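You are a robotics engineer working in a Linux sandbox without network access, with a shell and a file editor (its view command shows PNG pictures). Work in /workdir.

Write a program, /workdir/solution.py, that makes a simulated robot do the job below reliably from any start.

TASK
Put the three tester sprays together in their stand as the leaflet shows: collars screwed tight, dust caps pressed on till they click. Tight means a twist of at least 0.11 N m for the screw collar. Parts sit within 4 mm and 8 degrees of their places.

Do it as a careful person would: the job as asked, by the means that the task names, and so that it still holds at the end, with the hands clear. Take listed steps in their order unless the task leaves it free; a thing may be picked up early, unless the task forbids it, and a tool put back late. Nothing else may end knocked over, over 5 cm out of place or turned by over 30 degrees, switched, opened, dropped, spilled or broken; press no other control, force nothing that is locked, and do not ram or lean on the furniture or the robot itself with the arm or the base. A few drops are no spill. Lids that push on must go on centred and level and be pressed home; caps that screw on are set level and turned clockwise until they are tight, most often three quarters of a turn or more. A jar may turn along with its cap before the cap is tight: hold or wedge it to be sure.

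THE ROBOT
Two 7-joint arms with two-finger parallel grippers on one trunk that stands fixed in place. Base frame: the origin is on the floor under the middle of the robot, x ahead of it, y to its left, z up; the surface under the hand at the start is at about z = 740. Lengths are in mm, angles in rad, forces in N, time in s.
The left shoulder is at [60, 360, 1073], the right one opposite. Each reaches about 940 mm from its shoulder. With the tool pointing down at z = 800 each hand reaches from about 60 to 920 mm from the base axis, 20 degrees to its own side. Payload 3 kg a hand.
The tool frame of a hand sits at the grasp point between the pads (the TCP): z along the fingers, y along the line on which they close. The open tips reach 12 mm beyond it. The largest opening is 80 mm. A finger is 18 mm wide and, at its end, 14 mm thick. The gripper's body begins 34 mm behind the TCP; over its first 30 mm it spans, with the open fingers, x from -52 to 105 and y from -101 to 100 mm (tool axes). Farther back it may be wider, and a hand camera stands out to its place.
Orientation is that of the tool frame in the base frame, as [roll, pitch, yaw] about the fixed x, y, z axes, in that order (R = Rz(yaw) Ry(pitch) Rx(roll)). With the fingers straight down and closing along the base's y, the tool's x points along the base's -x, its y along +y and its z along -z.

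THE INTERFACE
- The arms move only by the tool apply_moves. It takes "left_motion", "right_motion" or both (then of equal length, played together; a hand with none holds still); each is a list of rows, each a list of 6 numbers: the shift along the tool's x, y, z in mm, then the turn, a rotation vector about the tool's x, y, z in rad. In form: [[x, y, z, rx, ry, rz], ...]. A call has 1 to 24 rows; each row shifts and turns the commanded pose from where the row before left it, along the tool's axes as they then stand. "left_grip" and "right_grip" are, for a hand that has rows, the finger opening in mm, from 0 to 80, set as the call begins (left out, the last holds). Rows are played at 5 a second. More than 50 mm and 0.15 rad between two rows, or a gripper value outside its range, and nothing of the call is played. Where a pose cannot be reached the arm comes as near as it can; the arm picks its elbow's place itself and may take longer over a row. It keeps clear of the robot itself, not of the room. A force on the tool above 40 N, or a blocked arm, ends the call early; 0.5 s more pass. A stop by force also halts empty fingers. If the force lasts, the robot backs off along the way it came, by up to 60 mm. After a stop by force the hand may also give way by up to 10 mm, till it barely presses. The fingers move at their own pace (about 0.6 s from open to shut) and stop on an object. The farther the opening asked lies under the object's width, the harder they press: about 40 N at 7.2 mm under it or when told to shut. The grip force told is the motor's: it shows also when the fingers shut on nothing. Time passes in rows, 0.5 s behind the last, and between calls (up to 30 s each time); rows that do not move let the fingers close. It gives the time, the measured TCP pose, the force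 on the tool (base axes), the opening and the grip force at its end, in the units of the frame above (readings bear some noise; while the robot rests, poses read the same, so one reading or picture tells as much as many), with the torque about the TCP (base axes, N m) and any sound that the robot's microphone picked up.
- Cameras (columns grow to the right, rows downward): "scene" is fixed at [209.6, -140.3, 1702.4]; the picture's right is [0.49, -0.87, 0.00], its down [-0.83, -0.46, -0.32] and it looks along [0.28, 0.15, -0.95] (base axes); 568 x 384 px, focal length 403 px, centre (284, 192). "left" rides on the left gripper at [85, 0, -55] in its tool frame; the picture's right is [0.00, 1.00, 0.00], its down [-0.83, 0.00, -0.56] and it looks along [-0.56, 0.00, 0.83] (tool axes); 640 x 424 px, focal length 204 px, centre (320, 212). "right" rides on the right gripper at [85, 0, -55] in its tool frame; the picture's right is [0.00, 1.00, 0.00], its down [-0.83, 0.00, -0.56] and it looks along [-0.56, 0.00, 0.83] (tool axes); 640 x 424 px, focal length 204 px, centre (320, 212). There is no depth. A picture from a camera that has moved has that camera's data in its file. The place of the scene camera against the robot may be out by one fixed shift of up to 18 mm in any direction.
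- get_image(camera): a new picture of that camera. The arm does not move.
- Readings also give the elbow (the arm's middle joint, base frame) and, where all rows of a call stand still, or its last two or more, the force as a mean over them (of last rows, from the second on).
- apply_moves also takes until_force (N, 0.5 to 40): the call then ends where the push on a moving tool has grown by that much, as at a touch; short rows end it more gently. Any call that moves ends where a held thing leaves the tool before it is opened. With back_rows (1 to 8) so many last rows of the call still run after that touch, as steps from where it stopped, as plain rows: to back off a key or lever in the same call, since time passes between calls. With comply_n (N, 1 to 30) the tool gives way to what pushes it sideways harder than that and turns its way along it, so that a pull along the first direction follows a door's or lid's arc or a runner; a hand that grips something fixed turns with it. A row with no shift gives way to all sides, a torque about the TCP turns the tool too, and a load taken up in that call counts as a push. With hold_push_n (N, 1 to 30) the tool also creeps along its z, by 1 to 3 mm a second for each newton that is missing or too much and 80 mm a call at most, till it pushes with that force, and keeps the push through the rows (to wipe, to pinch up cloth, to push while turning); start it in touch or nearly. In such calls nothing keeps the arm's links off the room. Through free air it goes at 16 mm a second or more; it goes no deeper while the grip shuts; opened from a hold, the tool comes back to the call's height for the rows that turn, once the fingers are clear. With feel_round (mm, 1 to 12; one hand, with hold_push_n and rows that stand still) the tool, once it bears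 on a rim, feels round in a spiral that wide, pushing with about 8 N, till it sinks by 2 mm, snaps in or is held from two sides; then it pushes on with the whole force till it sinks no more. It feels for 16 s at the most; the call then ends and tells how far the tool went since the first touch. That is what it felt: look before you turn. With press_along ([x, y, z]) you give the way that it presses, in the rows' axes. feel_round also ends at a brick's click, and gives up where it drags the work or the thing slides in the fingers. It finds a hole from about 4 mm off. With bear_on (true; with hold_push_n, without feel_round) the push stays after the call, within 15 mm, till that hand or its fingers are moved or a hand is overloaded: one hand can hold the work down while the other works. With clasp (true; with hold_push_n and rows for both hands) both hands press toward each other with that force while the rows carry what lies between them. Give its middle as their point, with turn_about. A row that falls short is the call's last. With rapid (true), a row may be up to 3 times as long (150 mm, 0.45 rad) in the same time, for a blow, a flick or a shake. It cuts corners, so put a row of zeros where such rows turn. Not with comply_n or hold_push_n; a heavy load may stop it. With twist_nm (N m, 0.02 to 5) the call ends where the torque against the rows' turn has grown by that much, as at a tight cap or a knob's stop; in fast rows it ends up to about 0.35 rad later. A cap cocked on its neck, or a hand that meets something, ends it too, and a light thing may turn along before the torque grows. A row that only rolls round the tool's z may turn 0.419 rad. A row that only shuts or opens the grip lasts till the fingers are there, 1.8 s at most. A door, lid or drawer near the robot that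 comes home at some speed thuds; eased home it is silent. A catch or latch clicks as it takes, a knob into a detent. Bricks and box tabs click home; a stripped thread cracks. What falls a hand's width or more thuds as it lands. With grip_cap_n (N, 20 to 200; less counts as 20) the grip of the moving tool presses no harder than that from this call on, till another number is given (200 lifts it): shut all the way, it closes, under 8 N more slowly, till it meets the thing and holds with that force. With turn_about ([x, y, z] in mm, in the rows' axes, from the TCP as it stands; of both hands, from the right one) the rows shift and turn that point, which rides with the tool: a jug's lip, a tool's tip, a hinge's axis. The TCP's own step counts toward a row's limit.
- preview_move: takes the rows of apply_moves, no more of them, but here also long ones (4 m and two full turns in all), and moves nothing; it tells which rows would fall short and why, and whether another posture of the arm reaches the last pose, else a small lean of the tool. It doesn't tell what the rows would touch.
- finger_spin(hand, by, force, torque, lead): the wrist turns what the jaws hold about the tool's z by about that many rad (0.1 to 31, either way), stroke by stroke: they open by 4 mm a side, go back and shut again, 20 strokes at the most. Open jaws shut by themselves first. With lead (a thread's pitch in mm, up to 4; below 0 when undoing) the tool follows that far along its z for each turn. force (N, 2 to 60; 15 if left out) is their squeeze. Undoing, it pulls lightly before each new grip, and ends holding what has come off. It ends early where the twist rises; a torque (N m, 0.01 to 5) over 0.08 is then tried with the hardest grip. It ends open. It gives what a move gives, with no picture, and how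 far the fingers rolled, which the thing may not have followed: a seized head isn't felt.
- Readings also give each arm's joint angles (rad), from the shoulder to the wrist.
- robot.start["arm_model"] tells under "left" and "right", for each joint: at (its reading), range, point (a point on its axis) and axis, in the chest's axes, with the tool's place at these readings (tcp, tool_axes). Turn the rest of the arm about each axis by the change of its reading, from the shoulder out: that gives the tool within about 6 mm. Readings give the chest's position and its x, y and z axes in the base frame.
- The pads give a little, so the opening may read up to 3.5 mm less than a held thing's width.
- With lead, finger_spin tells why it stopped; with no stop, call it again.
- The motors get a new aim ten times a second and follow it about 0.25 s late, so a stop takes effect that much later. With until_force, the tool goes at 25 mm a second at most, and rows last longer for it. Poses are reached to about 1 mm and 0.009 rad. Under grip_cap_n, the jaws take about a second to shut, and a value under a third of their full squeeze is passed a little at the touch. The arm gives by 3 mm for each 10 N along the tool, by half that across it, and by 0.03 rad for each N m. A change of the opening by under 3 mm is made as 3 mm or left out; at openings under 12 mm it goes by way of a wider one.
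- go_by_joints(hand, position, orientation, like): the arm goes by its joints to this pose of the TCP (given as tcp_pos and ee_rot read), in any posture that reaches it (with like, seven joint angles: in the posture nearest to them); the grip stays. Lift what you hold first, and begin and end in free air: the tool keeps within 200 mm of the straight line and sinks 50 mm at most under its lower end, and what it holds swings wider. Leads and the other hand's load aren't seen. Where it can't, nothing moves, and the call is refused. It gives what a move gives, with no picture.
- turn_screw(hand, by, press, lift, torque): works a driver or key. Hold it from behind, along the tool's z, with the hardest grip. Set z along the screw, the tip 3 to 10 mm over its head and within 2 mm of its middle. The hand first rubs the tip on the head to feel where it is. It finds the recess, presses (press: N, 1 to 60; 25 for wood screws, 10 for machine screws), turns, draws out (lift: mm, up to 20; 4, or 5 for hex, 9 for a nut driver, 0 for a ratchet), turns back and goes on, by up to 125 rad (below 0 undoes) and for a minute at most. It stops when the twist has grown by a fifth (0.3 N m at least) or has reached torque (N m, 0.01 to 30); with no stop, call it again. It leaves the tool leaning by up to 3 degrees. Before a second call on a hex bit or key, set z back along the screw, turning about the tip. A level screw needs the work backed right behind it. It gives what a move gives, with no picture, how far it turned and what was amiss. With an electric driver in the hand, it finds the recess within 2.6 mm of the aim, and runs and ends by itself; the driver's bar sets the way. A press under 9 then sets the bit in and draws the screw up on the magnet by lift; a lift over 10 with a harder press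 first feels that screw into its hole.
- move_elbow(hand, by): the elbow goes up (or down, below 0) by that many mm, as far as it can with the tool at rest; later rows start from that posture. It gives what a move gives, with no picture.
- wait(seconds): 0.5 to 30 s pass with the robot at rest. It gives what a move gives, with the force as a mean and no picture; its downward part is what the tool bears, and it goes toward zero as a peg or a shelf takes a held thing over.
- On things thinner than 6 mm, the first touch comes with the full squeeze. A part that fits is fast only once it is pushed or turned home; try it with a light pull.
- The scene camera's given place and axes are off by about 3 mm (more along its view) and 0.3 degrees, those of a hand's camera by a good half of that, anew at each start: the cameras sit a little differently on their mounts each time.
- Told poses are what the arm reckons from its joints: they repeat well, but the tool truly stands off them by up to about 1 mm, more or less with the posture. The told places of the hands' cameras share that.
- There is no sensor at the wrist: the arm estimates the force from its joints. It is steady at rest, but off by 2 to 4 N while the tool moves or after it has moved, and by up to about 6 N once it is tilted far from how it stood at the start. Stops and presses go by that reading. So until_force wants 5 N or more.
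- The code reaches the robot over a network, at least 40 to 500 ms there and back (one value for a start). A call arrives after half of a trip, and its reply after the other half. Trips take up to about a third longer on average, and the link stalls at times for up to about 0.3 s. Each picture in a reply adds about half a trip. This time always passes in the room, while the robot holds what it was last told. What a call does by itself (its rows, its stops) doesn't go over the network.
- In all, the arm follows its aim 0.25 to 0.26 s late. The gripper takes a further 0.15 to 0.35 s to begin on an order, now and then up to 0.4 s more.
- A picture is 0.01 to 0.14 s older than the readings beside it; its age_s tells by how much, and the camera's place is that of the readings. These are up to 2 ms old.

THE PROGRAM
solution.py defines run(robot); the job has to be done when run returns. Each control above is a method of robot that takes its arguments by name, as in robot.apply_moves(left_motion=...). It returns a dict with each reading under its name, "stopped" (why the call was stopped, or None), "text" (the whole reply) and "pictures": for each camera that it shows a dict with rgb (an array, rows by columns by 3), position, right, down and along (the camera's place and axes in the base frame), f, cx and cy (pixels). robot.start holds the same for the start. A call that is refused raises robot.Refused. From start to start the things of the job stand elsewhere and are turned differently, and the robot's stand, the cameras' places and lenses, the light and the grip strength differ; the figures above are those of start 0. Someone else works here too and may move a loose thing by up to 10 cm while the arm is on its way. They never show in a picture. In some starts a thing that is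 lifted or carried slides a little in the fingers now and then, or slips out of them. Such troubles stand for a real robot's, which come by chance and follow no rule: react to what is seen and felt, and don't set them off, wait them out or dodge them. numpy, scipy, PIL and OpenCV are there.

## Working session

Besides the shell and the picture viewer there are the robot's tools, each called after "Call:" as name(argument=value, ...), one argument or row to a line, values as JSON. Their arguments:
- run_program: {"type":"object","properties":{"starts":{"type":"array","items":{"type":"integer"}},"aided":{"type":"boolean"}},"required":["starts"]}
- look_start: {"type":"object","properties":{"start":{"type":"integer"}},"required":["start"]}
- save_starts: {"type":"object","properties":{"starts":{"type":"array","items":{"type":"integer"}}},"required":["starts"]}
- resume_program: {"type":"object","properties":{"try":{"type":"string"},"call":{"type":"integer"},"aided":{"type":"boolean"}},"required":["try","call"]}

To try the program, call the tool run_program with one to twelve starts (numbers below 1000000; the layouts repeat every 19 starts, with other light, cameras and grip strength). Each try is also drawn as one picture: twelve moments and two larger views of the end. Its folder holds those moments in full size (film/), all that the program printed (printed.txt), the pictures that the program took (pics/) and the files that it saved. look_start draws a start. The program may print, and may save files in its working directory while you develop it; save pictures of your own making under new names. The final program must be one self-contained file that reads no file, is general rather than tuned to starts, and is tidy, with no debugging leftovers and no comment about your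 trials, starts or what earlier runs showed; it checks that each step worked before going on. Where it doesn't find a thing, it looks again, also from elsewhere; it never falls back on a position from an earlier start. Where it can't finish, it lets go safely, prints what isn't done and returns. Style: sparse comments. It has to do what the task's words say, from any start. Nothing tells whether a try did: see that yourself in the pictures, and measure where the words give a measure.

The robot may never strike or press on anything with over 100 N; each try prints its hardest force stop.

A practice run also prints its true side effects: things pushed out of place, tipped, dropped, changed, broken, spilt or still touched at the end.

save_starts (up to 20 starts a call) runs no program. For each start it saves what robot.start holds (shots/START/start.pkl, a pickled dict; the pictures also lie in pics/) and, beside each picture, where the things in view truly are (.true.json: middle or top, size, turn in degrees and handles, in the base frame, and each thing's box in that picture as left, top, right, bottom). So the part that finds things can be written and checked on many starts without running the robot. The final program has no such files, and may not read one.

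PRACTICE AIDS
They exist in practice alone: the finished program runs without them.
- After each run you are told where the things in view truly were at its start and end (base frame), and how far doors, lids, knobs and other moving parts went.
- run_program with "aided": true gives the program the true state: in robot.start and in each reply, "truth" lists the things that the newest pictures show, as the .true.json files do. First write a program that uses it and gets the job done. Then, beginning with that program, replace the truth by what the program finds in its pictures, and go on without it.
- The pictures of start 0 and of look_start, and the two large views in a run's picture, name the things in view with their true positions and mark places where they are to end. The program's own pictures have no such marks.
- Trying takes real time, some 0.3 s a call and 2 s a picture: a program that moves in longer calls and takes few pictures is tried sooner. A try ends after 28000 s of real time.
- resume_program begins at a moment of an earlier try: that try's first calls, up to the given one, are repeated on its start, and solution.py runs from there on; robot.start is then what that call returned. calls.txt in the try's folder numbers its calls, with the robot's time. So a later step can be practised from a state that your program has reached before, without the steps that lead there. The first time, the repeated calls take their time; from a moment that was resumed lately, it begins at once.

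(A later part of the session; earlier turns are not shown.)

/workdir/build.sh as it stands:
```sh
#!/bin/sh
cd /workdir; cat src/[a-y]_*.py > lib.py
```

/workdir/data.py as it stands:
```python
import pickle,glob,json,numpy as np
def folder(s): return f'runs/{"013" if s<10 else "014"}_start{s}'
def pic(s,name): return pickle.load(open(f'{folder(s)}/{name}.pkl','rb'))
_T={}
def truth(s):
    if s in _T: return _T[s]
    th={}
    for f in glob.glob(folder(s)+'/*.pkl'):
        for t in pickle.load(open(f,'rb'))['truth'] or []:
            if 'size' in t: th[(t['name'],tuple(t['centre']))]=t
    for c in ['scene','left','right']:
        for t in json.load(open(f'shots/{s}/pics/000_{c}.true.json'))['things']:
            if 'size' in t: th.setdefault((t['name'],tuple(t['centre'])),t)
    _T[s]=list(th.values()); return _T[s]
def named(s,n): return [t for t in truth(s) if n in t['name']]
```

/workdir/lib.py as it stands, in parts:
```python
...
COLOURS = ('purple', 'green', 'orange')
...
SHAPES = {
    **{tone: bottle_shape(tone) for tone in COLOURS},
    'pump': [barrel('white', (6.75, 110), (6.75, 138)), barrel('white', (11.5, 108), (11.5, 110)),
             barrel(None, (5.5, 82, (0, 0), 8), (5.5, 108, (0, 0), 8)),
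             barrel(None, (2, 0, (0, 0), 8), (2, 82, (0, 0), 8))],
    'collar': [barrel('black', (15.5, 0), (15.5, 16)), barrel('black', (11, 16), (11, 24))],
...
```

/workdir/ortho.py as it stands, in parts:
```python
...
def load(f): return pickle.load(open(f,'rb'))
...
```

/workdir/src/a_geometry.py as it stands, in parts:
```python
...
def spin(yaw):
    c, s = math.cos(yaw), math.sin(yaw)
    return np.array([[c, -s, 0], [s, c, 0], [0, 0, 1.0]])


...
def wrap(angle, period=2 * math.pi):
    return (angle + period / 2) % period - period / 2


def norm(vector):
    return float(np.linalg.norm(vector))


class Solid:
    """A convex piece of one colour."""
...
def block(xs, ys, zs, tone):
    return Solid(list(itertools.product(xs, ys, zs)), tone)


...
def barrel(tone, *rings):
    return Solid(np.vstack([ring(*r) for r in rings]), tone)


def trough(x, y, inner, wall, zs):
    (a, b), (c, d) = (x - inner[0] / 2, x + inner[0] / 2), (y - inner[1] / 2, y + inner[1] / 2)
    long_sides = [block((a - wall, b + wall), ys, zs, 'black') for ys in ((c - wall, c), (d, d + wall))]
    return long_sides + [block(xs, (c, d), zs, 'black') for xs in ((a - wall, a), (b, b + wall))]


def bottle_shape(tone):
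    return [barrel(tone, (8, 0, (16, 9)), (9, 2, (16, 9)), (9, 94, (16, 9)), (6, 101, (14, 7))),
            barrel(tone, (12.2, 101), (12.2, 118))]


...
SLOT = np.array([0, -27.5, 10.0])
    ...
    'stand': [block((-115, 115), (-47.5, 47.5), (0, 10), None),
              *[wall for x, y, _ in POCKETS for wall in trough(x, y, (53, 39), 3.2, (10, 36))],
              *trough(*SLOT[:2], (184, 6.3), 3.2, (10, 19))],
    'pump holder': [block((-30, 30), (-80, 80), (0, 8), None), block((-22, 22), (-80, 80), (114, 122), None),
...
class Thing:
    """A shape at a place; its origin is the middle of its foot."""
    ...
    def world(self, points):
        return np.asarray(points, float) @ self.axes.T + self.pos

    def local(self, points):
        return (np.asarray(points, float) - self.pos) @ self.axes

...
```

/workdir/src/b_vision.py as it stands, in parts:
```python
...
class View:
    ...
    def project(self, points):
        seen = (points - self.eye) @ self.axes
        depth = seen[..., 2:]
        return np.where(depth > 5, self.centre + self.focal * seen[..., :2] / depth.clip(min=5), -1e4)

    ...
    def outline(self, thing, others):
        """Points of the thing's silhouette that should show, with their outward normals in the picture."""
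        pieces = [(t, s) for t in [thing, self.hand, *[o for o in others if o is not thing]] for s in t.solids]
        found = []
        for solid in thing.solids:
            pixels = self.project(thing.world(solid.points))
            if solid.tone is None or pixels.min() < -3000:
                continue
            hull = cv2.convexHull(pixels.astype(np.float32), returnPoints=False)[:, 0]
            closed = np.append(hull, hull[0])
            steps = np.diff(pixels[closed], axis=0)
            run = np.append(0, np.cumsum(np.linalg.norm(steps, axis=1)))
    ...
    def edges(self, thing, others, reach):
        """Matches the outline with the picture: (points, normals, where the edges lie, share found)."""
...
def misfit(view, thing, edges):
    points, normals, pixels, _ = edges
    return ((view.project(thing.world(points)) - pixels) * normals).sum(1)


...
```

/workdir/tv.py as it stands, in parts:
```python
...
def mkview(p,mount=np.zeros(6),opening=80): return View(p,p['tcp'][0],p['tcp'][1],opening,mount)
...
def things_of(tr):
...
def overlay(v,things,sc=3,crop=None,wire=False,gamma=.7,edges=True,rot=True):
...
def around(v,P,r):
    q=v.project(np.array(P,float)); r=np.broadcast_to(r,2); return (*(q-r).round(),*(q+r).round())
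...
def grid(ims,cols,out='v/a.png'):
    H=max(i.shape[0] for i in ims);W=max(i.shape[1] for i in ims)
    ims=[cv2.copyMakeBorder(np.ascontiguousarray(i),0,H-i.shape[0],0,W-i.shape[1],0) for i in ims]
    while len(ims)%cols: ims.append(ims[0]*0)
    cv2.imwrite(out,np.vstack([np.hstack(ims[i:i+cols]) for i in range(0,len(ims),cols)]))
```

View /workdir/v/a.png

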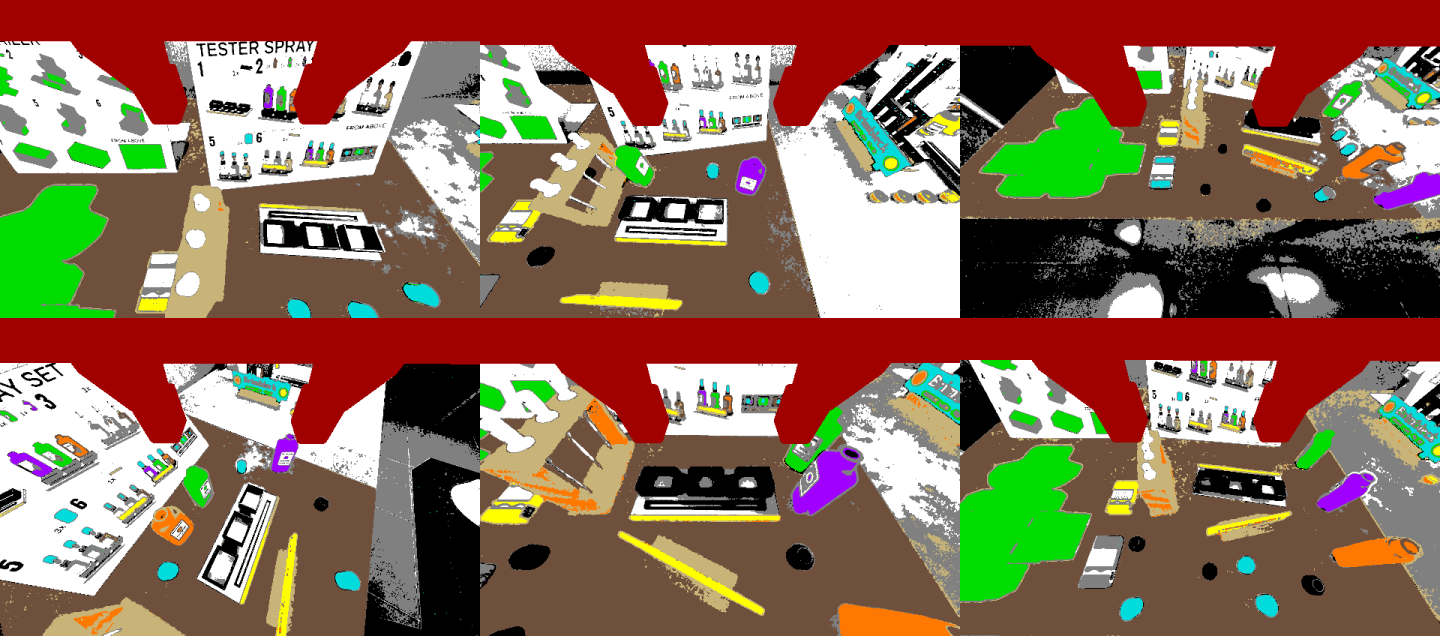

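View /workdir/v/b.png

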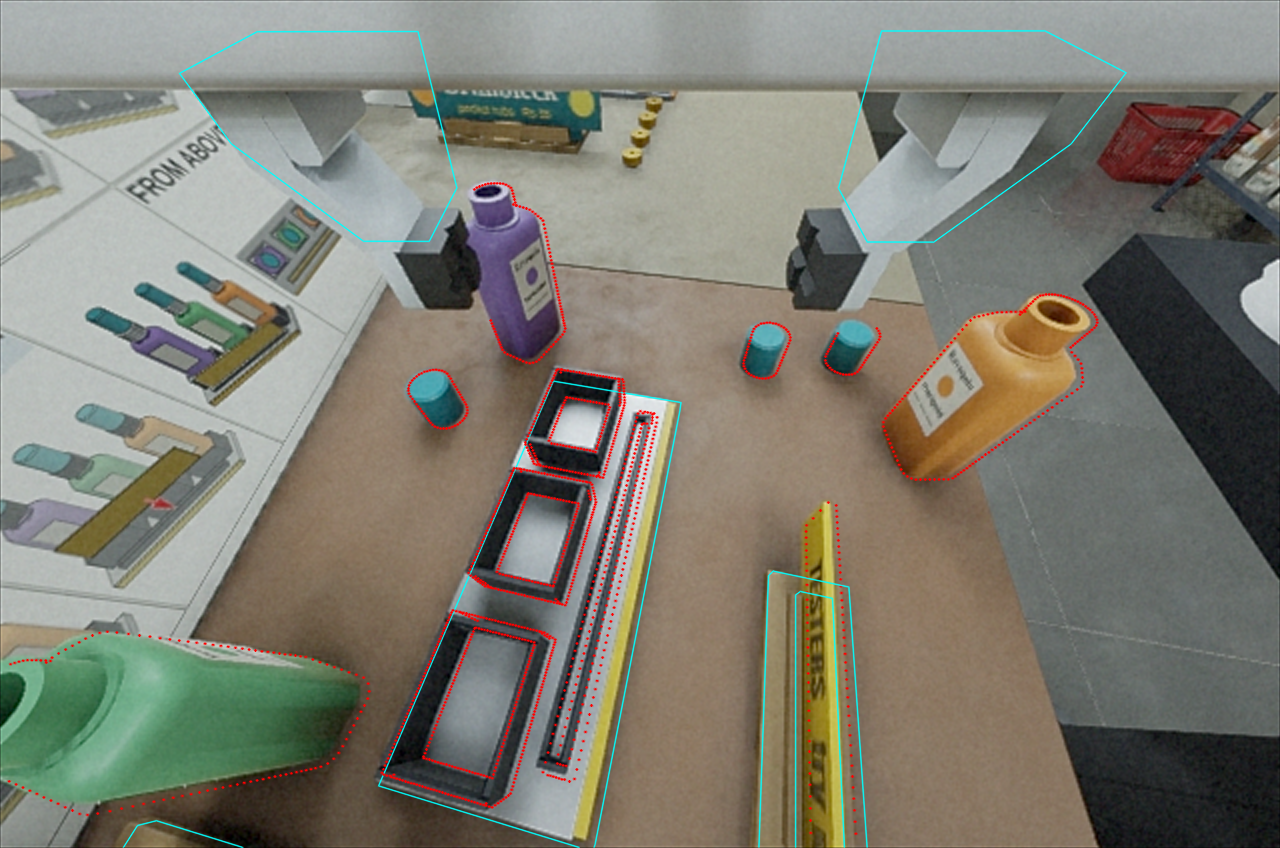

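```bash
cd /workdir; cat > ba.py <<'E'
from tv import *
import sys,lib
def stand_shape(q):
    return [block((-115,115),(-47.5,47.5),(0,10),None),
      *[w for x in(-q['pitch'],0,q['pitch']) for w in trough(x,14,(q['ix'],q['iy']),q['wall'],(q['z0'],q['top']))],
      *trough(0,q['sv'],(q['sl'],q['sw']),q['swall'],(q['z0'],q['stop']))]
def bottle(q,tone):
    r=q['r']
    return [barrel(tone,(r-1,0,(q['w']/2-r,q['d']/2-r)),(r,2,(q['w']/2-r,q['d']/2-r)),(r,q['sh'],(q['w']/2-r,q['d']/2-r)),(r-q['in'],q['sh2'],(q['w']/2-r,q['d']/2-r))),barrel(tone,(q['neck'],q['sh2']),(q['neck'],118))]
def shape(kind,q):
    if kind=='stand': return stand_shape(q)
    if kind in COLOURS: return bottle(q,kind)
    if kind=='cap': return [barrel('teal',(q['cr'],0),(q['cr2'],q['ch']))]
    if kind=='collar': return [barrel('black',(q['kr'],0),(q['kr'],q['kh'])),barrel('black',(q['kr2'],q['kh']),(q['kr2'],q['kh2']))]
    if kind=='pump': return [barrel('white',(q['pr'],q['pf']),(q['pr'],q['ph'])),barrel('white',(q['pfr'],q['pf']-2),(q['pfr'],q['pf']))]+SHAPES['pump'][2:]
    if kind=='sign': return [block((-q['gl']/2,q['gl']/2),(-q['gt']/2,q['gt']/2),(0,q['gh']),'yellow')]
    return SHAPES[kind]
Q=dict(pitch=76,ix=53,iy=39,wall=3.2,z0=10,top=36,sv=-27.5,sl=184,sw=6.3,swall=3.2,stop=18,r=9,w=50,d=36,sh=94,sh2=101,neck=12.2,cr=13.5,cr2=13.5,ch=32,kr=15.5,kh=16,kr2=11,kh2=24,pr=6.75,pf=110,ph=138,pfr=11.5,gl=180,gt=4,gh=34); Q['in']=3
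def weights(th,pts):
    V=np.vstack([s.points for s in th.solids]); W=np.zeros((len(pts),len(V))); best=np.full(len(pts),9e9); o=0
    for s in th.solids:
        n=len(s.points)
        if s.tone:
            I,J=np.triu_indices(n,1)
            if n>8:
                k=((J-I)%24==0)|((J-I)%24==1)|((J-I)%24==23); I,J=I[k],J[k]
            A,D=s.points[I],s.points[J]-s.points[I]
            t=(((pts[:,None]-A)*D).sum(-1)/(D*D).sum(-1)).clip(0,1)
            d=np.linalg.norm(A+t[...,None]*D-pts[:,None],axis=-1); k=d.argmin(1); r=np.arange(len(pts)); b=d[r,k]<best-1e-9
            W[b]=0; W[r[b],o+I[k[b]]]=1-t[r,k][b]; W[r[b],o+J[k[b]]]=t[r,k][b]; best[b]=d[r,k][b]
        o+=n
    return W
def run(starts,names=('c0','c1','c2','s1','s2'),reaches=(6,4,3,2.5,2.5,2.5),Q=Q):
    keys=list(Q); S=[]
    for s in starts:
        th=things_of(truth(s))
        for h in('left','right'):
            S.append(dict(s=s,h=h,th=[Thing(t.kind,t.pos,t.yaw) for t in th],t0=th,m=np.zeros(6)))
    for it,reach in enumerate(reaches):
        sh={k:shape(k,Q) for k in SHAPES}
        dV={}
        for k in SHAPES:
            V=np.vstack([x.points for x in sh[k]])
            dV[k]=np.stack([(np.vstack([x.points for x in shape(k,{**Q,n:Q[n]+.01})])-V)/.01 for n in keys],-1)
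        H=np.eye(len(keys))*(20 if it>1 else 1e9); g=np.zeros(len(keys)); back=[]; allr={}
        for e in S:
            for t in e['th']: t.solids=sh[t.kind]
            use=[t for t in e['th'] if any(x.tone for x in t.solids)]
            n=6+3*len(use); J=[];K=[];R=[]
            for nm in names:
                v=mkview(pic(e['s'],e['h']+'_'+nm),e['m'])
                for i,t in enumerate(use):
                    if norm(t.pos-v.eye)>420: continue
                    E=v.edges(t,e['th'],reach)
                    if len(E[0])<10: continue
                    r=misfit(v,t,E); X=t.world(E[0]); G=np.stack([((v.project(X+d*.01)-v.project(X))*E[1]).sum(1)/.01 for d in np.eye(3)],1)
                    j=np.zeros((len(r),n)); A=v.hand.axes
                    j[:,:3]=-G@A; j[:,3:6]=-np.cross(X-v.eye,G)@A
                    j[:,6+3*i:8+3*i]=G[:,:2]; j[:,8+3*i]=np.cross(X-t.pos,G)[:,2]
                    k=np.einsum('ni,nij->nj',G@t.axes,np.tensordot(weights(t,E[0]),dV[t.kind],1))
                    w=(1/np.sqrt(1+(r/(.5 if it>1 else 2))**2))[:,None]
                    J.append(j*w);K.append(k*w);R.append(r*w[:,0]); allr.setdefault(t.kind,[]).append(r)
            J,K,R=np.vstack(J),np.vstack(K),np.concatenate(R)
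            pr=np.r_[[1/1.5**2]*3,[1/.003**2]*3,[.01,.01,100]*len(use)]
            A=J.T@J+np.diag(pr); b=J.T@R; b[:6]+=pr[:6]*e['m']; B=J.T@K; Ai=np.linalg.inv(A)
            H+=K.T@K-B.T@Ai@B; g+=K.T@R-B.T@Ai@b; back.append((e,use,Ai,b,B))
        dq=-np.linalg.solve(H,g)*1.3
        for n,d in zip(keys,dq): Q[n]+=d
        Q['in']=max(Q['in'],.5)
        for e,use,Ai,b,B in back:
            d=-Ai@(b+B@dq); e['m']+=d[:6]
            for i,t in enumerate(use):
                t.pos[:2]+=d[6+3*i:8+3*i]; t.axes=spin(d[8+3*i])@t.axes
        print(it,{k:round(float(np.median(abs(np.concatenate(r)))),2) for k,r in allr.items()},flush=True)
    print({k:round(float(x),2) for k,x in Q.items()})
    return S
if __name__=='__main__':
    S=run(range(19))
    pickle.dump(({(e['s'],e['h']):e['m'] for e in S},Q),open('mounts.pkl','wb'))
    M=np.array([e['m'] for e in S]); print('mean',M.mean(0).round(4),'sd',M.std(0).round(4))
    err={}
    for e in S:
        for t,t0 in zip(e['th'],e['t0']):
            if norm(t.pos-t0.pos)>0: err.setdefault(t.kind,[]).append(np.r_[(t.pos-t0.pos)[:2],t0.local(t.pos)[:2],math.degrees(wrap(t.yaw-t0.yaw))])
    for k,v in err.items(): print(k,len(v),np.mean(v,0).round(2),np.std(v,0).round(2))
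E
time python ba.py
```

```text
0 {'stand': 1.36, 'pump': 1.59, 'orange': 1.46, 'cap': 1.21, 'collar': 1.25, 'green': 1.44, 'sign': 1.35, 'purple': 1.64}
1 {'stand': 0.7, 'pump': 0.78, 'orange': 0.64, 'cap': 0.39, 'collar': 0.59, 'green': 0.77, 'sign': 0.41, 'purple': 0.75}
2 {'stand': 0.62, 'pump': 0.66, 'orange': 0.53, 'cap': 0.34, 'collar': 0.47, 'green': 0.66, 'sign': 0.33, 'purple': 0.64}
3 {'stand': 0.31, 'pump': 0.36, 'orange': 0.26, 'cap': 0.19, 'collar': 0.29, 'green': 0.33, 'sign': 0.2, 'purple': 0.32}
4 {'stand': 0.27, 'pump': 0.31, 'orange': 0.25, 'cap': 0.19, 'collar': 0.28, 'green': 0.31, 'sign': 0.19, 'purple': 0.28}
5 {'stand': 0.24, 'pump': 0.27, 'orange': 0.24, 'cap': 0.19, 'collar': 0.29, 'green': 0.3, 'sign': 0.18, 'purple': 0.27}
{'pitch': 77.93, 'ix': 51.94, 'iy': 38.19, 'wall': 3.71, 'z0': 9.33, 'top': 33.02, 'sv': -26.24, 'sl': 181.94, 'sw': 5.46, 'swall': 3.42, 'stop': 16.43, 'r': 10.83, 'w': 49.57, 'd': 35.21, 'sh': 93.35, 'sh2': 98.66, 'neck': 11.91, 'cr': 13.42, 'cr2': 13.5, 'ch': 30.23, 'kr': 15.63, 'kh': 15.48, 'kr2': 15.16, 'kh2': 16.5, 'pr': 7.15, 'pf': 111.01, 'ph': 136.92, 'pfr': 11.05, 'gl': 179.33, 'gt': 3.89, 'gh': 33.83, 'in': 2.49}
mean [-1.4810e-01  1.7190e-01  1.3762e+00  3.0000e-04  5.0000e-04  2.0000e-04] sd [1.607  1.3376 1.9472 0.0022 0.0022 0.0022]
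stand 38 [-0.98  0.17 -0.17 -1.35 -0.1 ] [1.14 0.84 0.84 0.67 0.25]
pump 111 [-0.09 -0.05  0.04 -0.08  0.9 ] [0.71 0.96 0.94 0.73 4.39]
green 35 [ 0.15 -0.44 -0.03 -0.1  -0.02] [0.86 1.12 1.22 0.84 2.6 ]
orange 38 [-0.09 -0.35 -0.18 -0.25  0.38] [1.   1.03 1.13 0.9  1.96]
sign 38 [-0.24 -0.13  0.18 -0.23 -0.11] [0.68 0.85 0.83 0.68 0.29]
collar 106 [-0.11  0.12  0.04  0.05  0.11] [0.68 0.9  0.75 0.85 3.17]
cap 107 [-0.03 -0.12  0.04 -0.04  0.33] [0.82 0.96 0.97 0.82 3.25]
purple 37 [ 0.03 -0.39  0.3  -0.01 -0.37] [0.8  1.03 0.91 0.96 1.79]
real	1m24.789s
user	2m46.735s
sys	0m0.454s
```

```bash
cd /workdir; cat > ov.py <<'E'
from ba import *
M,Q=pickle.load(open('mounts.pkl','rb'))
def scene(s,h,names=('c0','c1','c2','s1','s2'),own=False):
    th=things_of(truth(s))
    if not own:
        for t in th: t.solids=shape(t.kind,Q)
    vs=[mkview(pic(s,h+'_'+n),M[s,h]) for n in names]
    for t in th:
        if any(x.tone for x in t.solids): fit(t,vs,th,SWIVEL,(4,2.5,2.5))
    return th,vs
if __name__=='__main__':
    th,vs=scene(1,'right'); st=[t for t in th if t.kind=='stand'][0]
    grid([overlay(vs[0],th,6,around(vs[0],st.world([0,0,15]),(110,50))),overlay(vs[2],th,6,around(vs[2],st.world([-50,0,15]),(110,60)))],1)
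E
python ov.py
```

```text
(no output)
```

View /workdir/v/a.png

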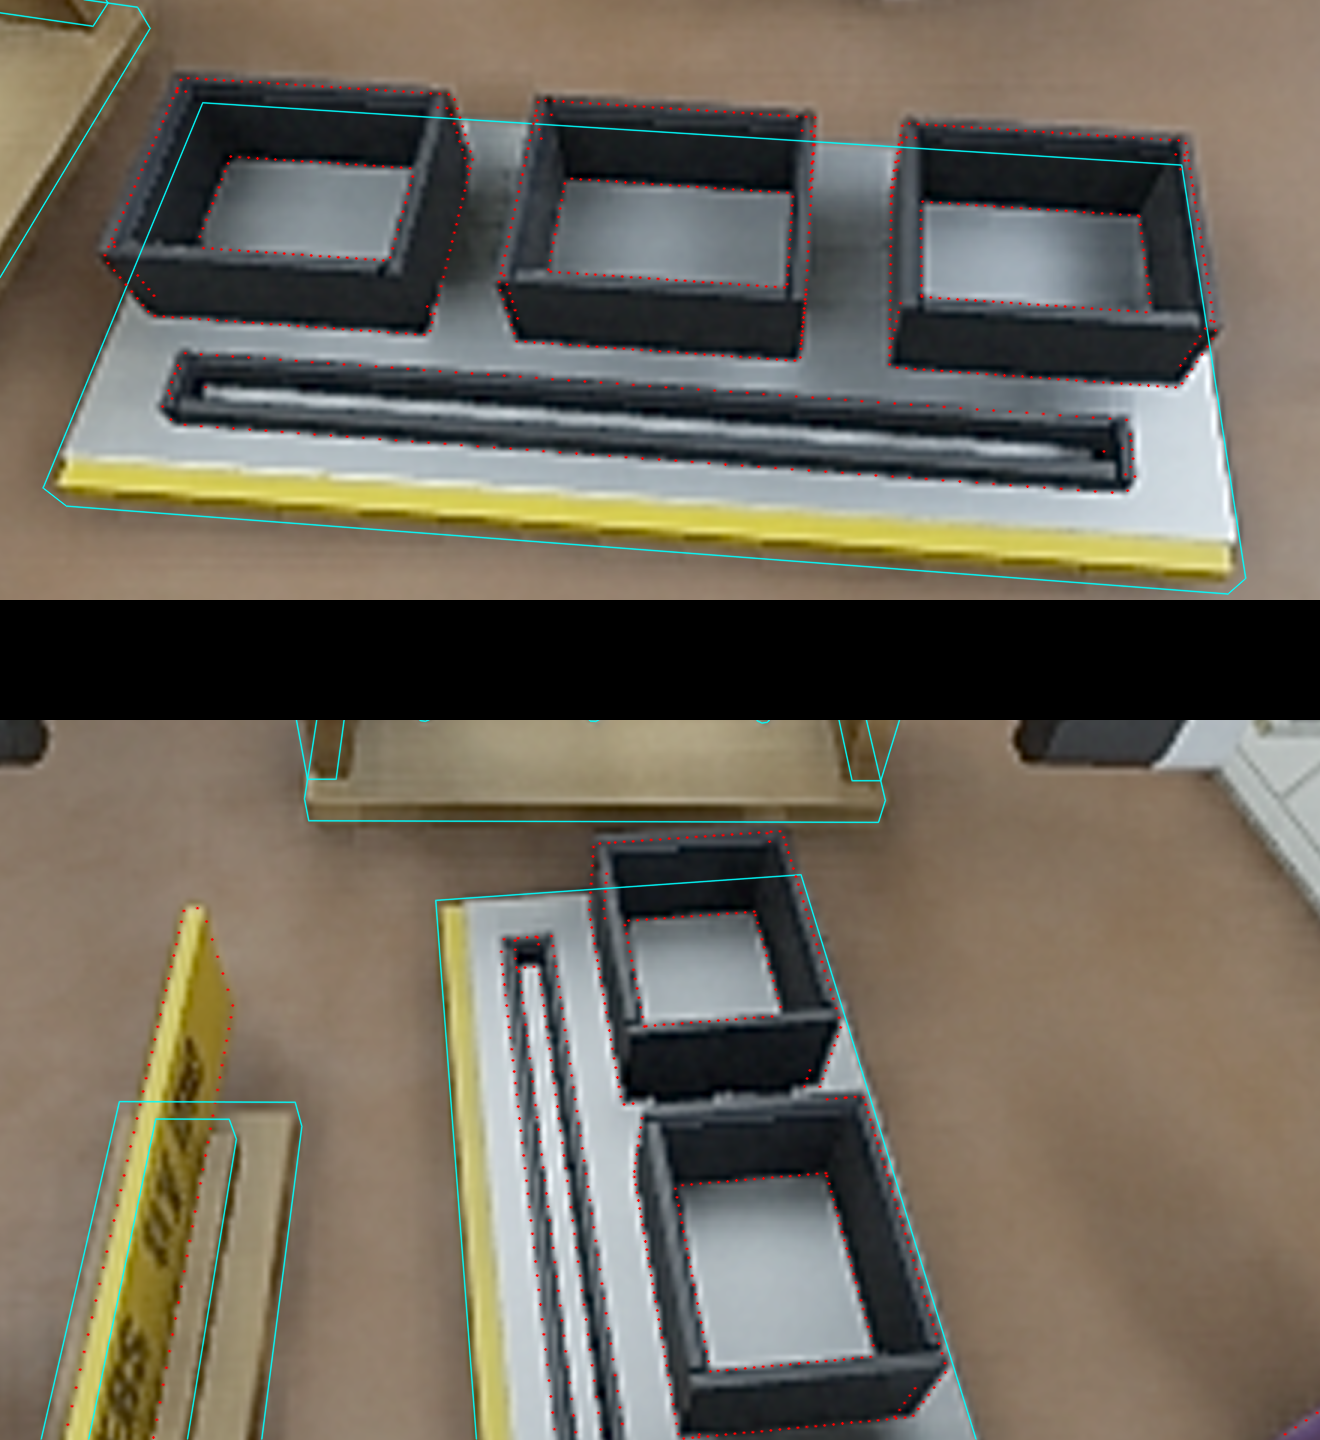

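```bash
cd /workdir; ls runs/00{4,6,7}_start0 runs/01{1,2}_start0 runs/008_start0| tr '\n' ' '; cat > ov2.py <<'E'
from ov import *
import glob
def hand_of(p):
    best=None
    for h in('left','right'):
        q=pic(0,h+'_s1'); d=norm(q['tcp'][1].T@(q['position']-q['tcp'][0])-p['tcp'][1].T@(p['position']-p['tcp'][0]))
        if best is None or d<best[0]: best=(d,h)
    return best[1]
def closest(kinds,n=3,files=glob.glob('runs/00[4567]_start0/*.pkl')):
    out=[]
    for f in files:
        p=pickle.load(open(f,'rb'))
        if p.get('tcp') is None: continue
        v=mkview(p,M[0,hand_of(p)]); th=things_of(p['truth'])
        for t in th:
            if t.kind in kinds:
                c=t.world([0,0,{'pump':120,'collar':12,'cap':16}.get(t.kind,95)]); q=v.project(c)
                if 150<q[0]<490 and 60<q[1]<330: out.append((norm(c-v.eye),f,v,t,th,c))
    out.sort(key=lambda x:x[0]); return out[:n]
if __name__=='__main__':
    ims=[]
    for kinds,R in((('collar',),24),(('cap',),26),(('pump',),28),(COLOURS,45)):
        for d,f,v,t,th,c in closest(kinds,4):
            fit(t,[v],th,SLIDE,(5,3)); r=round(R*204/((c-v.eye)@v.axes[:,2]))
            ims.append(overlay(v,[t],170/r,around(v,c,r),gamma=.5)); print(f,round(d))
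    grid(ims,4)
E
python ov2.py
```

```text
runs/004_start0: a0.pkl a1.pkl a2.pkl a3.pkl a4.pkl a5.pkl a6.pkl a7.pkl b0.pkl b1.pkl b2.pkl b3.pkl b4.pkl b5.pkl b6.pkl b7.pkl b8.pkl b9.pkl calls.txt film film.png pics printed.txt solution.py  runs/006_start0: b_hover.pkl b_in.pkl bottle_low.pkl bottle_own.pkl bottle_side.pkl c_hover.pkl c_on.pkl calls.txt collar_low.pkl collar_own.pkl collar_side.pkl film film.png p_hover.pkl p_in.pkl pics printed.txt pump_low.pkl pump_own.pkl pump_side.pkl solution.py  runs/007_start0: c_done.pkl c_hover.pkl c_on.pkl c_spun.pkl calls.txt cap_low.pkl cap_own.pkl cap_side.pkl collar_low.pkl collar_own.pkl collar_side.pkl d_done.pkl d_hover.pkl d_on.pkl d_on2.pkl film film.png pics printed.txt solution.py  runs/008_start0: c_done.pkl c_on.pkl c_tight.pkl calls.txt film film.png pics printed.txt solution.py  runs/011_start0: c_done.pkl calls.txt d_done.pkl d_hover.pkl d_on.pkl d_pick.pkl film film.png pics printed.txt solution.py  runs/012_start0: calls.txt d_click.pkl d_rest.pkl film film.png pics printed.txt solution.py runs/007_start0/c_on.pkl 104
runs/007_start0/c_hover.pkl 105
runs/007_start0/collar_own.pkl 105
runs/004_start0/b4.pkl 108
runs/007_start0/d_hover.pkl 106
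runs/007_start0/d_on2.pkl 107
runs/007_start0/d_on.pkl 107
runs/007_start0/cap_own.pkl 107
runs/004_start0/b2.pkl 108
runs/006_start0/p_hover.pkl 111
runs/006_start0/pump_own.pkl 111
runs/007_start0/c_spun.pkl 114
runs/006_start0/b_hover.pkl 101
runs/006_start0/bottle_own.pkl 101
runs/004_start0/a7.pkl 133
runs/007_start0/c_spun.pkl 140
```

View /workdir/v/a.png

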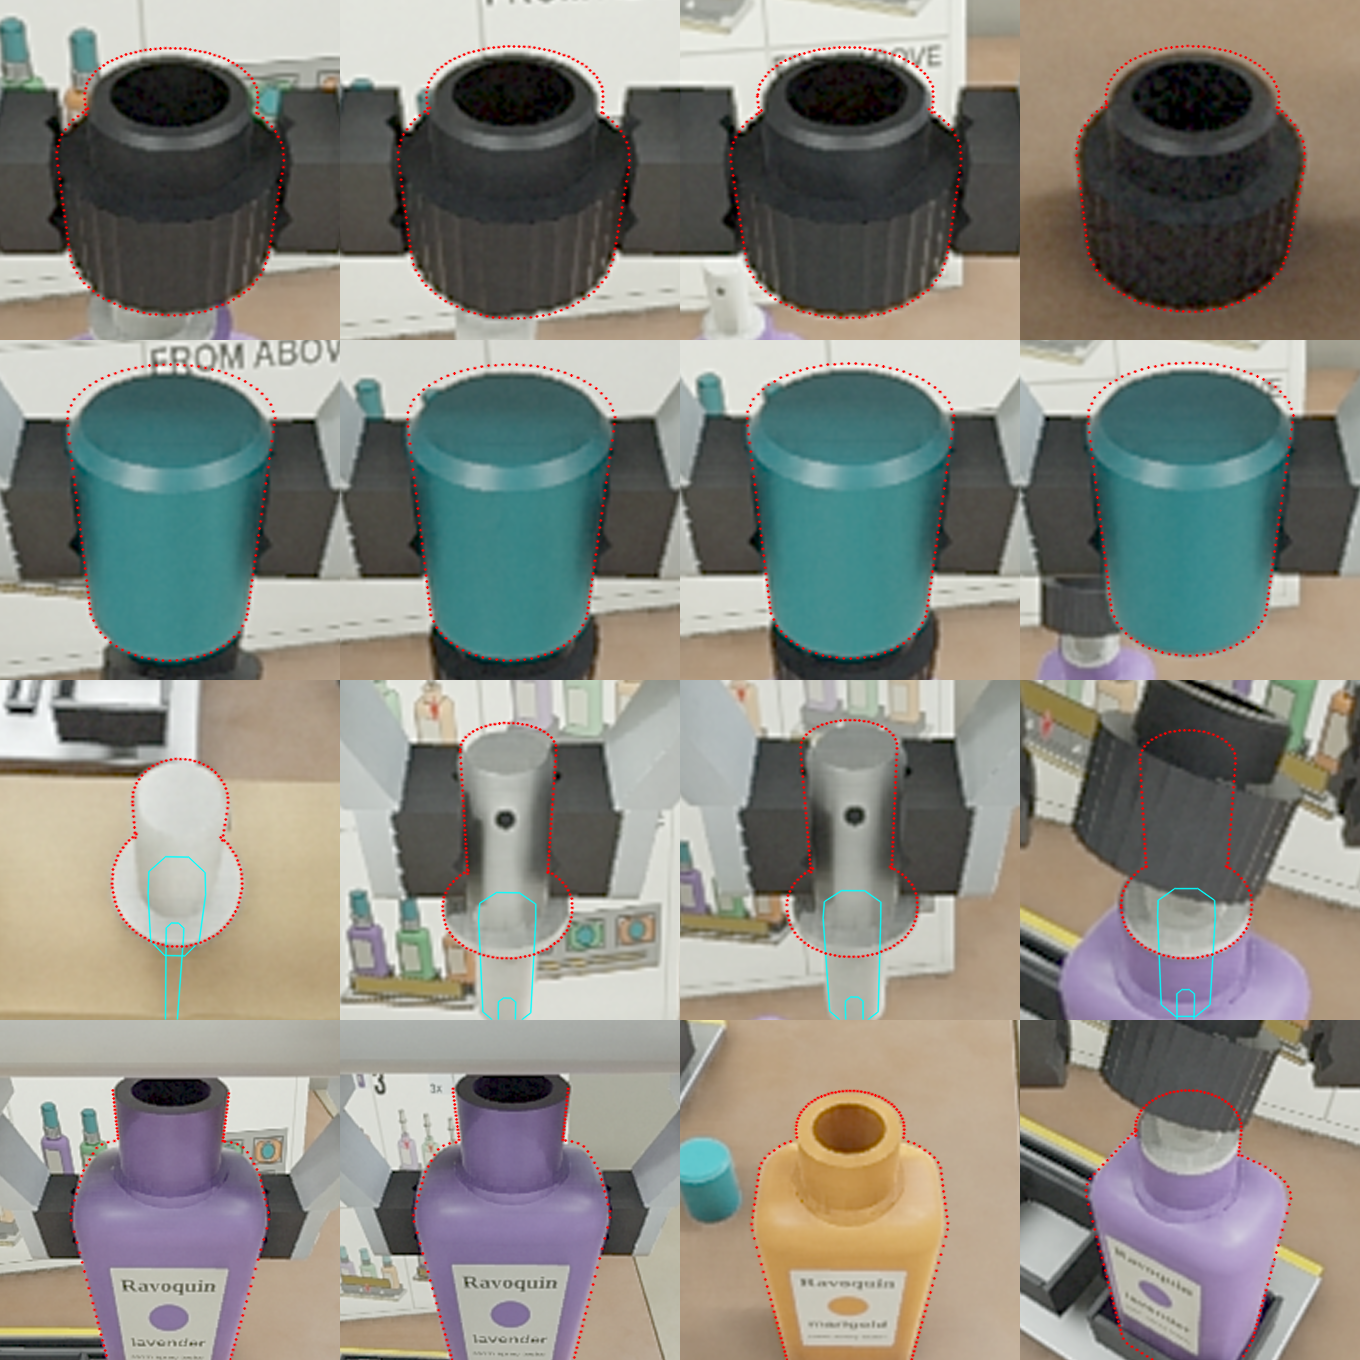

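```bash
cd /workdir; python - <<'E'
s=open('src/b_vision.py').read()
s=s.replace("""        pieces = [(t, s) for t in [thing, self.hand, *[o for o in others if o is not thing]] for s in t.solids]
""","""        around = [] if thing.kind == 'pads' else [self.hand, *[o for o in others if o is not thing]]
        pieces = [(t, s) for t in [thing, *around] for s in t.solids]
""")
open('src/b_vision.py','w').write(s)
s=open('src/a_geometry.py').read()
a=s.index('def trough'); b=s.index('def bottle_shape')
s=s[:a]+'''def trough(x, y, inner, wall, floor, top, flare):
    """Four walls, each with a lip that leans out by flare (sideways, up)."""
    solids = []
    for axis, side in itertools.product((0, 1), (-1, 1)):
        def section(out, z, thickness):
            corners = [(side * (inner[axis] / 2 + out + t), end * (inner[1 - axis] / 2 + wall), z)
                       for t in (0, thickness) for end in (-1, 1)]
            return [(x + c[axis], y + c[1 - axis], z) for c in corners]
        solids.append(Solid(section(0, floor, wall) + section(0, top, wall), 'black'))
        solids.append(Solid(section(0, top, wall) + section(flare[0], top + flare[1], flare[2]), 'black'))
    return solids


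'''+s[b:]
s=s.replace("trough(x, y, (53, 39), 3.2, (10, 36))","trough(x, y, (52, 38), 3.2, 10, 33, (2, 3, 2))").replace("trough(*SLOT[:2], (184, 6.3), 3.2, (10, 19))","trough(*SLOT[:2], (182, 6), 3.2, 10, 15, (2, 3, 2))")
open('src/a_geometry.py','w').write(s)
s=open('ba.py').read()
a=s.index('def stand_shape'); b=s.index('def weights')
s=s[:a]+'''def stand_shape(q):
    return [block((-115,115),(-47.5,47.5),(0,10),None),
      *[w for x in(-q['pitch'],0,q['pitch']) for w in trough(x,12.6,(q['ix'],q['iy']),q['wall'],10,q['top'],(q['fl'],q['fh'],q['ft']))],
      *trough(0,q['sv'],(q['sl'],q['sw']),q['swall'],10,q['stop'],(q['sfl'],q['sfh'],1.5))]
def bottle(q,tone):
    r=q['r']; h=(q['w']/2-r,q['d']/2-r)
    return [barrel(tone,(r-q['bin'],0,h),(r,3,h),(r,q['sh'],h),(r-2,q['sh1'],h),(r-6,q['sh2'],h)),barrel(tone,(q['neck'],q['sh2']),(q['neck'],118))]
def shape(kind,q):
    if kind=='stand': return stand_shape(q)
    if kind in COLOURS: return bottle(q,kind)
    if kind=='cap': return [barrel('teal',(q['cr'],0),(q['cr'],q['ch']),(q['cr2'],32))]
    if kind=='collar': return [barrel('black',(q['kr'],0),(q['kr'],q['kh'])),barrel('black',(11,q['kh']),(11,22.5),(q['kr2'],24))]
    if kind=='pump': return [barrel('white',(q['pr'],q['pf']),(q['pr'],137),(q['pr2'],138)),barrel('white',(q['pfr'],108),(q['pfr'],q['pf']))]+SHAPES['pump'][2:]
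    if kind=='sign': return [block((-90,90),(-q['gt']/2,q['gt']/2),(0,34),'yellow')]
    if kind=='pads': return [x for s in(-1,1) for x in(block((-q['ax'],q['ax']),(s*q['ay0'],s*q['ay1']),(q['az0'],q['az1']),'black'),block((-q['ax'],q['ax']),(s*39.5,s*q['ay0']),(q['az0'],q['az1']),None))]
    return SHAPES[kind]
SHAPES['pads']=None
Q=dict(pitch=78,ix=52,iy=38,wall=3.3,top=32.5,fl=2.5,fh=3,ft=2,sv=-27.6,sl=182,sw=5.6,swall=3.3,stop=15,sfl=1.5,sfh=2,r=10,w=50,d=36,bin=1,sh=91,sh1=97,sh2=100,neck=12,cr=13.5,cr2=12,ch=30.3,kr=15.5,kh=16,kr2=9.5,pr=7,pr2=6.3,pf=110,pfr=11.3,gt=4,ax=9,ay0=42,ay1=48,az0=-6,az1=11)
'''+s[b:]
s=s.replace("""                for i,t in enumerate(use):
                    if norm(t.pos-v.eye)>420: continue""","""                for i,t in enumerate(use+[Thing('pads',v.hand.pos,solids=sh['pads'],axes=v.hand.axes)]):
                    if norm(t.pos-v.eye)>420: continue""")
s=s.replace("                    j[:,6+3*i:8+3*i]=G","                    if i<len(use): j[:,6+3*i:8+3*i]=G")
s=s.replace("        Q['in']=max(Q['in'],.5)\n","        for k in('ft','sfh','fh'): Q[k]=max(Q[k],.6)\n")
s=s.replace("*(20 if it>1 else 1e9)","*(300 if it>1 else 1e9)").replace("reaches=(6,4,3,2.5,2.5,2.5)","reaches=(6,4,3,3,2.5,2.5,2.5,2.5)")
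open('ba.py','w').write(s)
E
./build.sh; export OMP_NUM_THREADS=1; time python ba.py
```

```text
0 {'stand': 1.11, 'pump': 1.56, 'orange': 1.44, 'cap': 1.19, 'collar': 1.22, 'pads': 2.73, 'green': 1.39, 'sign': 1.35, 'purple': 1.62}
1 {'stand': 0.52, 'pump': 0.69, 'orange': 0.5, 'cap': 0.31, 'collar': 0.49, 'pads': 1.95, 'green': 0.54, 'sign': 0.4, 'purple': 0.61}
2 {'stand': 0.44, 'pump': 0.54, 'orange': 0.41, 'cap': 0.24, 'collar': 0.39, 'pads': 1.5, 'green': 0.46, 'sign': 0.28, 'purple': 0.49}
3 {'stand': 0.31, 'pump': 0.41, 'orange': 0.26, 'cap': 0.21, 'collar': 0.31, 'pads': 1.41, 'green': 0.32, 'sign': 0.22, 'purple': 0.35}
4 {'stand': 0.29, 'pump': 0.37, 'orange': 0.23, 'cap': 0.2, 'collar': 0.27, 'pads': 1.11, 'green': 0.29, 'sign': 0.21, 'purple': 0.3}
5 {'stand': 0.28, 'pump': 0.35, 'orange': 0.23, 'cap': 0.19, 'collar': 0.25, 'pads': 1.05, 'green': 0.28, 'sign': 0.21, 'purple': 0.29}
6 {'stand': 0.28, 'pump': 0.35, 'orange': 0.24, 'cap': 0.19, 'collar': 0.24, 'pads': 1.01, 'green': 0.28, 'sign': 0.21, 'purple': 0.29}
7 {'stand': 0.29, 'pump': 0.35, 'orange': 0.24, 'cap': 0.19, 'collar': 0.24, 'pads': 0.97, 'green': 0.28, 'sign': 0.21, 'purple': 0.28}
{'pitch': 78.06, 'ix': 51.42, 'iy': 37.78, 'wall': 4.02, 'top': 32.12, 'fl': 2.14, 'fh': 0.93, 'ft': 2.09, 'sv': -27.51, 'sl': 181.09, 'sw': 4.64, 'swall': 4.23, 'stop': 13.02, 'sfl': 2.33, 'sfh': 3.21, 'r': 11.16, 'w': 49.78, 'd': 35.55, 'bin': 1.92, 'sh': 91.62, 'sh1': 97.8, 'sh2': 100.6, 'neck': 11.9, 'cr': 13.48, 'cr2': 11.69, 'ch': 30.1, 'kr': 15.62, 'kh': 15.56, 'kr2': 8.99, 'pr': 7.15, 'pr2': 4.8, 'pf': 109.71, 'pfr': 11.1, 'gt': 3.81, 'ax': 8.91, 'ay0': 40.33, 'ay1': 48.87, 'az0': -4.3, 'az1': 10.72}
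mean [ 1.0700e-02  4.7900e-02  1.5689e+00 -2.0000e-04 -3.0000e-04  1.0000e-04] sd [1.5364 1.39   1.9241 0.0023 0.0022 0.0025]
stand 38 [ 0.04  0.12 -0.16 -0.02 -0.1 ] [0.65 0.87 0.87 0.65 0.26]
pump 111 [ 0.5   1.03 -1.04  0.5   0.29] [0.83 1.59 1.56 0.87 4.65]
green 35 [-0.01 -0.17 -0.03 -0.1  -0.32] [0.76 1.08 1.06 0.79 2.64]
orange 38 [-0.11 -0.1  -0.09 -0.26  0.13] [1.01 0.94 1.01 0.91 2.03]
sign 38 [-0.19 -0.1   0.14 -0.19 -0.1 ] [0.65 0.89 0.86 0.68 0.29]
collar 106 [-0.09  0.1   0.04  0.07  0.39] [0.71 0.99 0.82 0.91 3.41]
cap 107 [ 0.02 -0.07  0.03 -0.08  0.41] [0.89 0.99 1.02 0.86 3.51]
purple 37 [ 0.03 -0.12  0.37 -0.11 -0.2 ] [0.77 1.11 0.87 0.97 1.84]
real	3m48.649s
user	3m47.697s
sys	0m0.500s
```

```bash
cd /workdir; export OMP_NUM_THREADS=1; python - <<'E'
from ov import *
ims=[]
for s,h,n in[(1,'right','c0'),(1,'left','c1'),(3,'right','c1'),(4,'left','c2')]:
    v=mkview(pic(s,h+'_'+n),M[s,h]); t=Thing('pads',v.hand.pos,solids=shape('pads',Q),axes=v.hand.axes)
    ims.append(overlay(v,[t],5.5,around(v,t.world([0,44,3]),(32,36)),gamma=.45))
for s,h,n in[(1,'right','c0'),(1,'left','c1'),(3,'left','s1'),(4,'left','s2')]:
    th,vs=scene(s,h); v=vs[('c0','c1','c2','s1','s2').index(n)]
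    t=[t for t in th if t.kind=='pump'][1]
    ims.append(overlay(v,th,5.5,around(v,t.world([0,0,120]),(32,36)),gamma=.8))
grid(ims,4)
E
```

```text
(no output)
```

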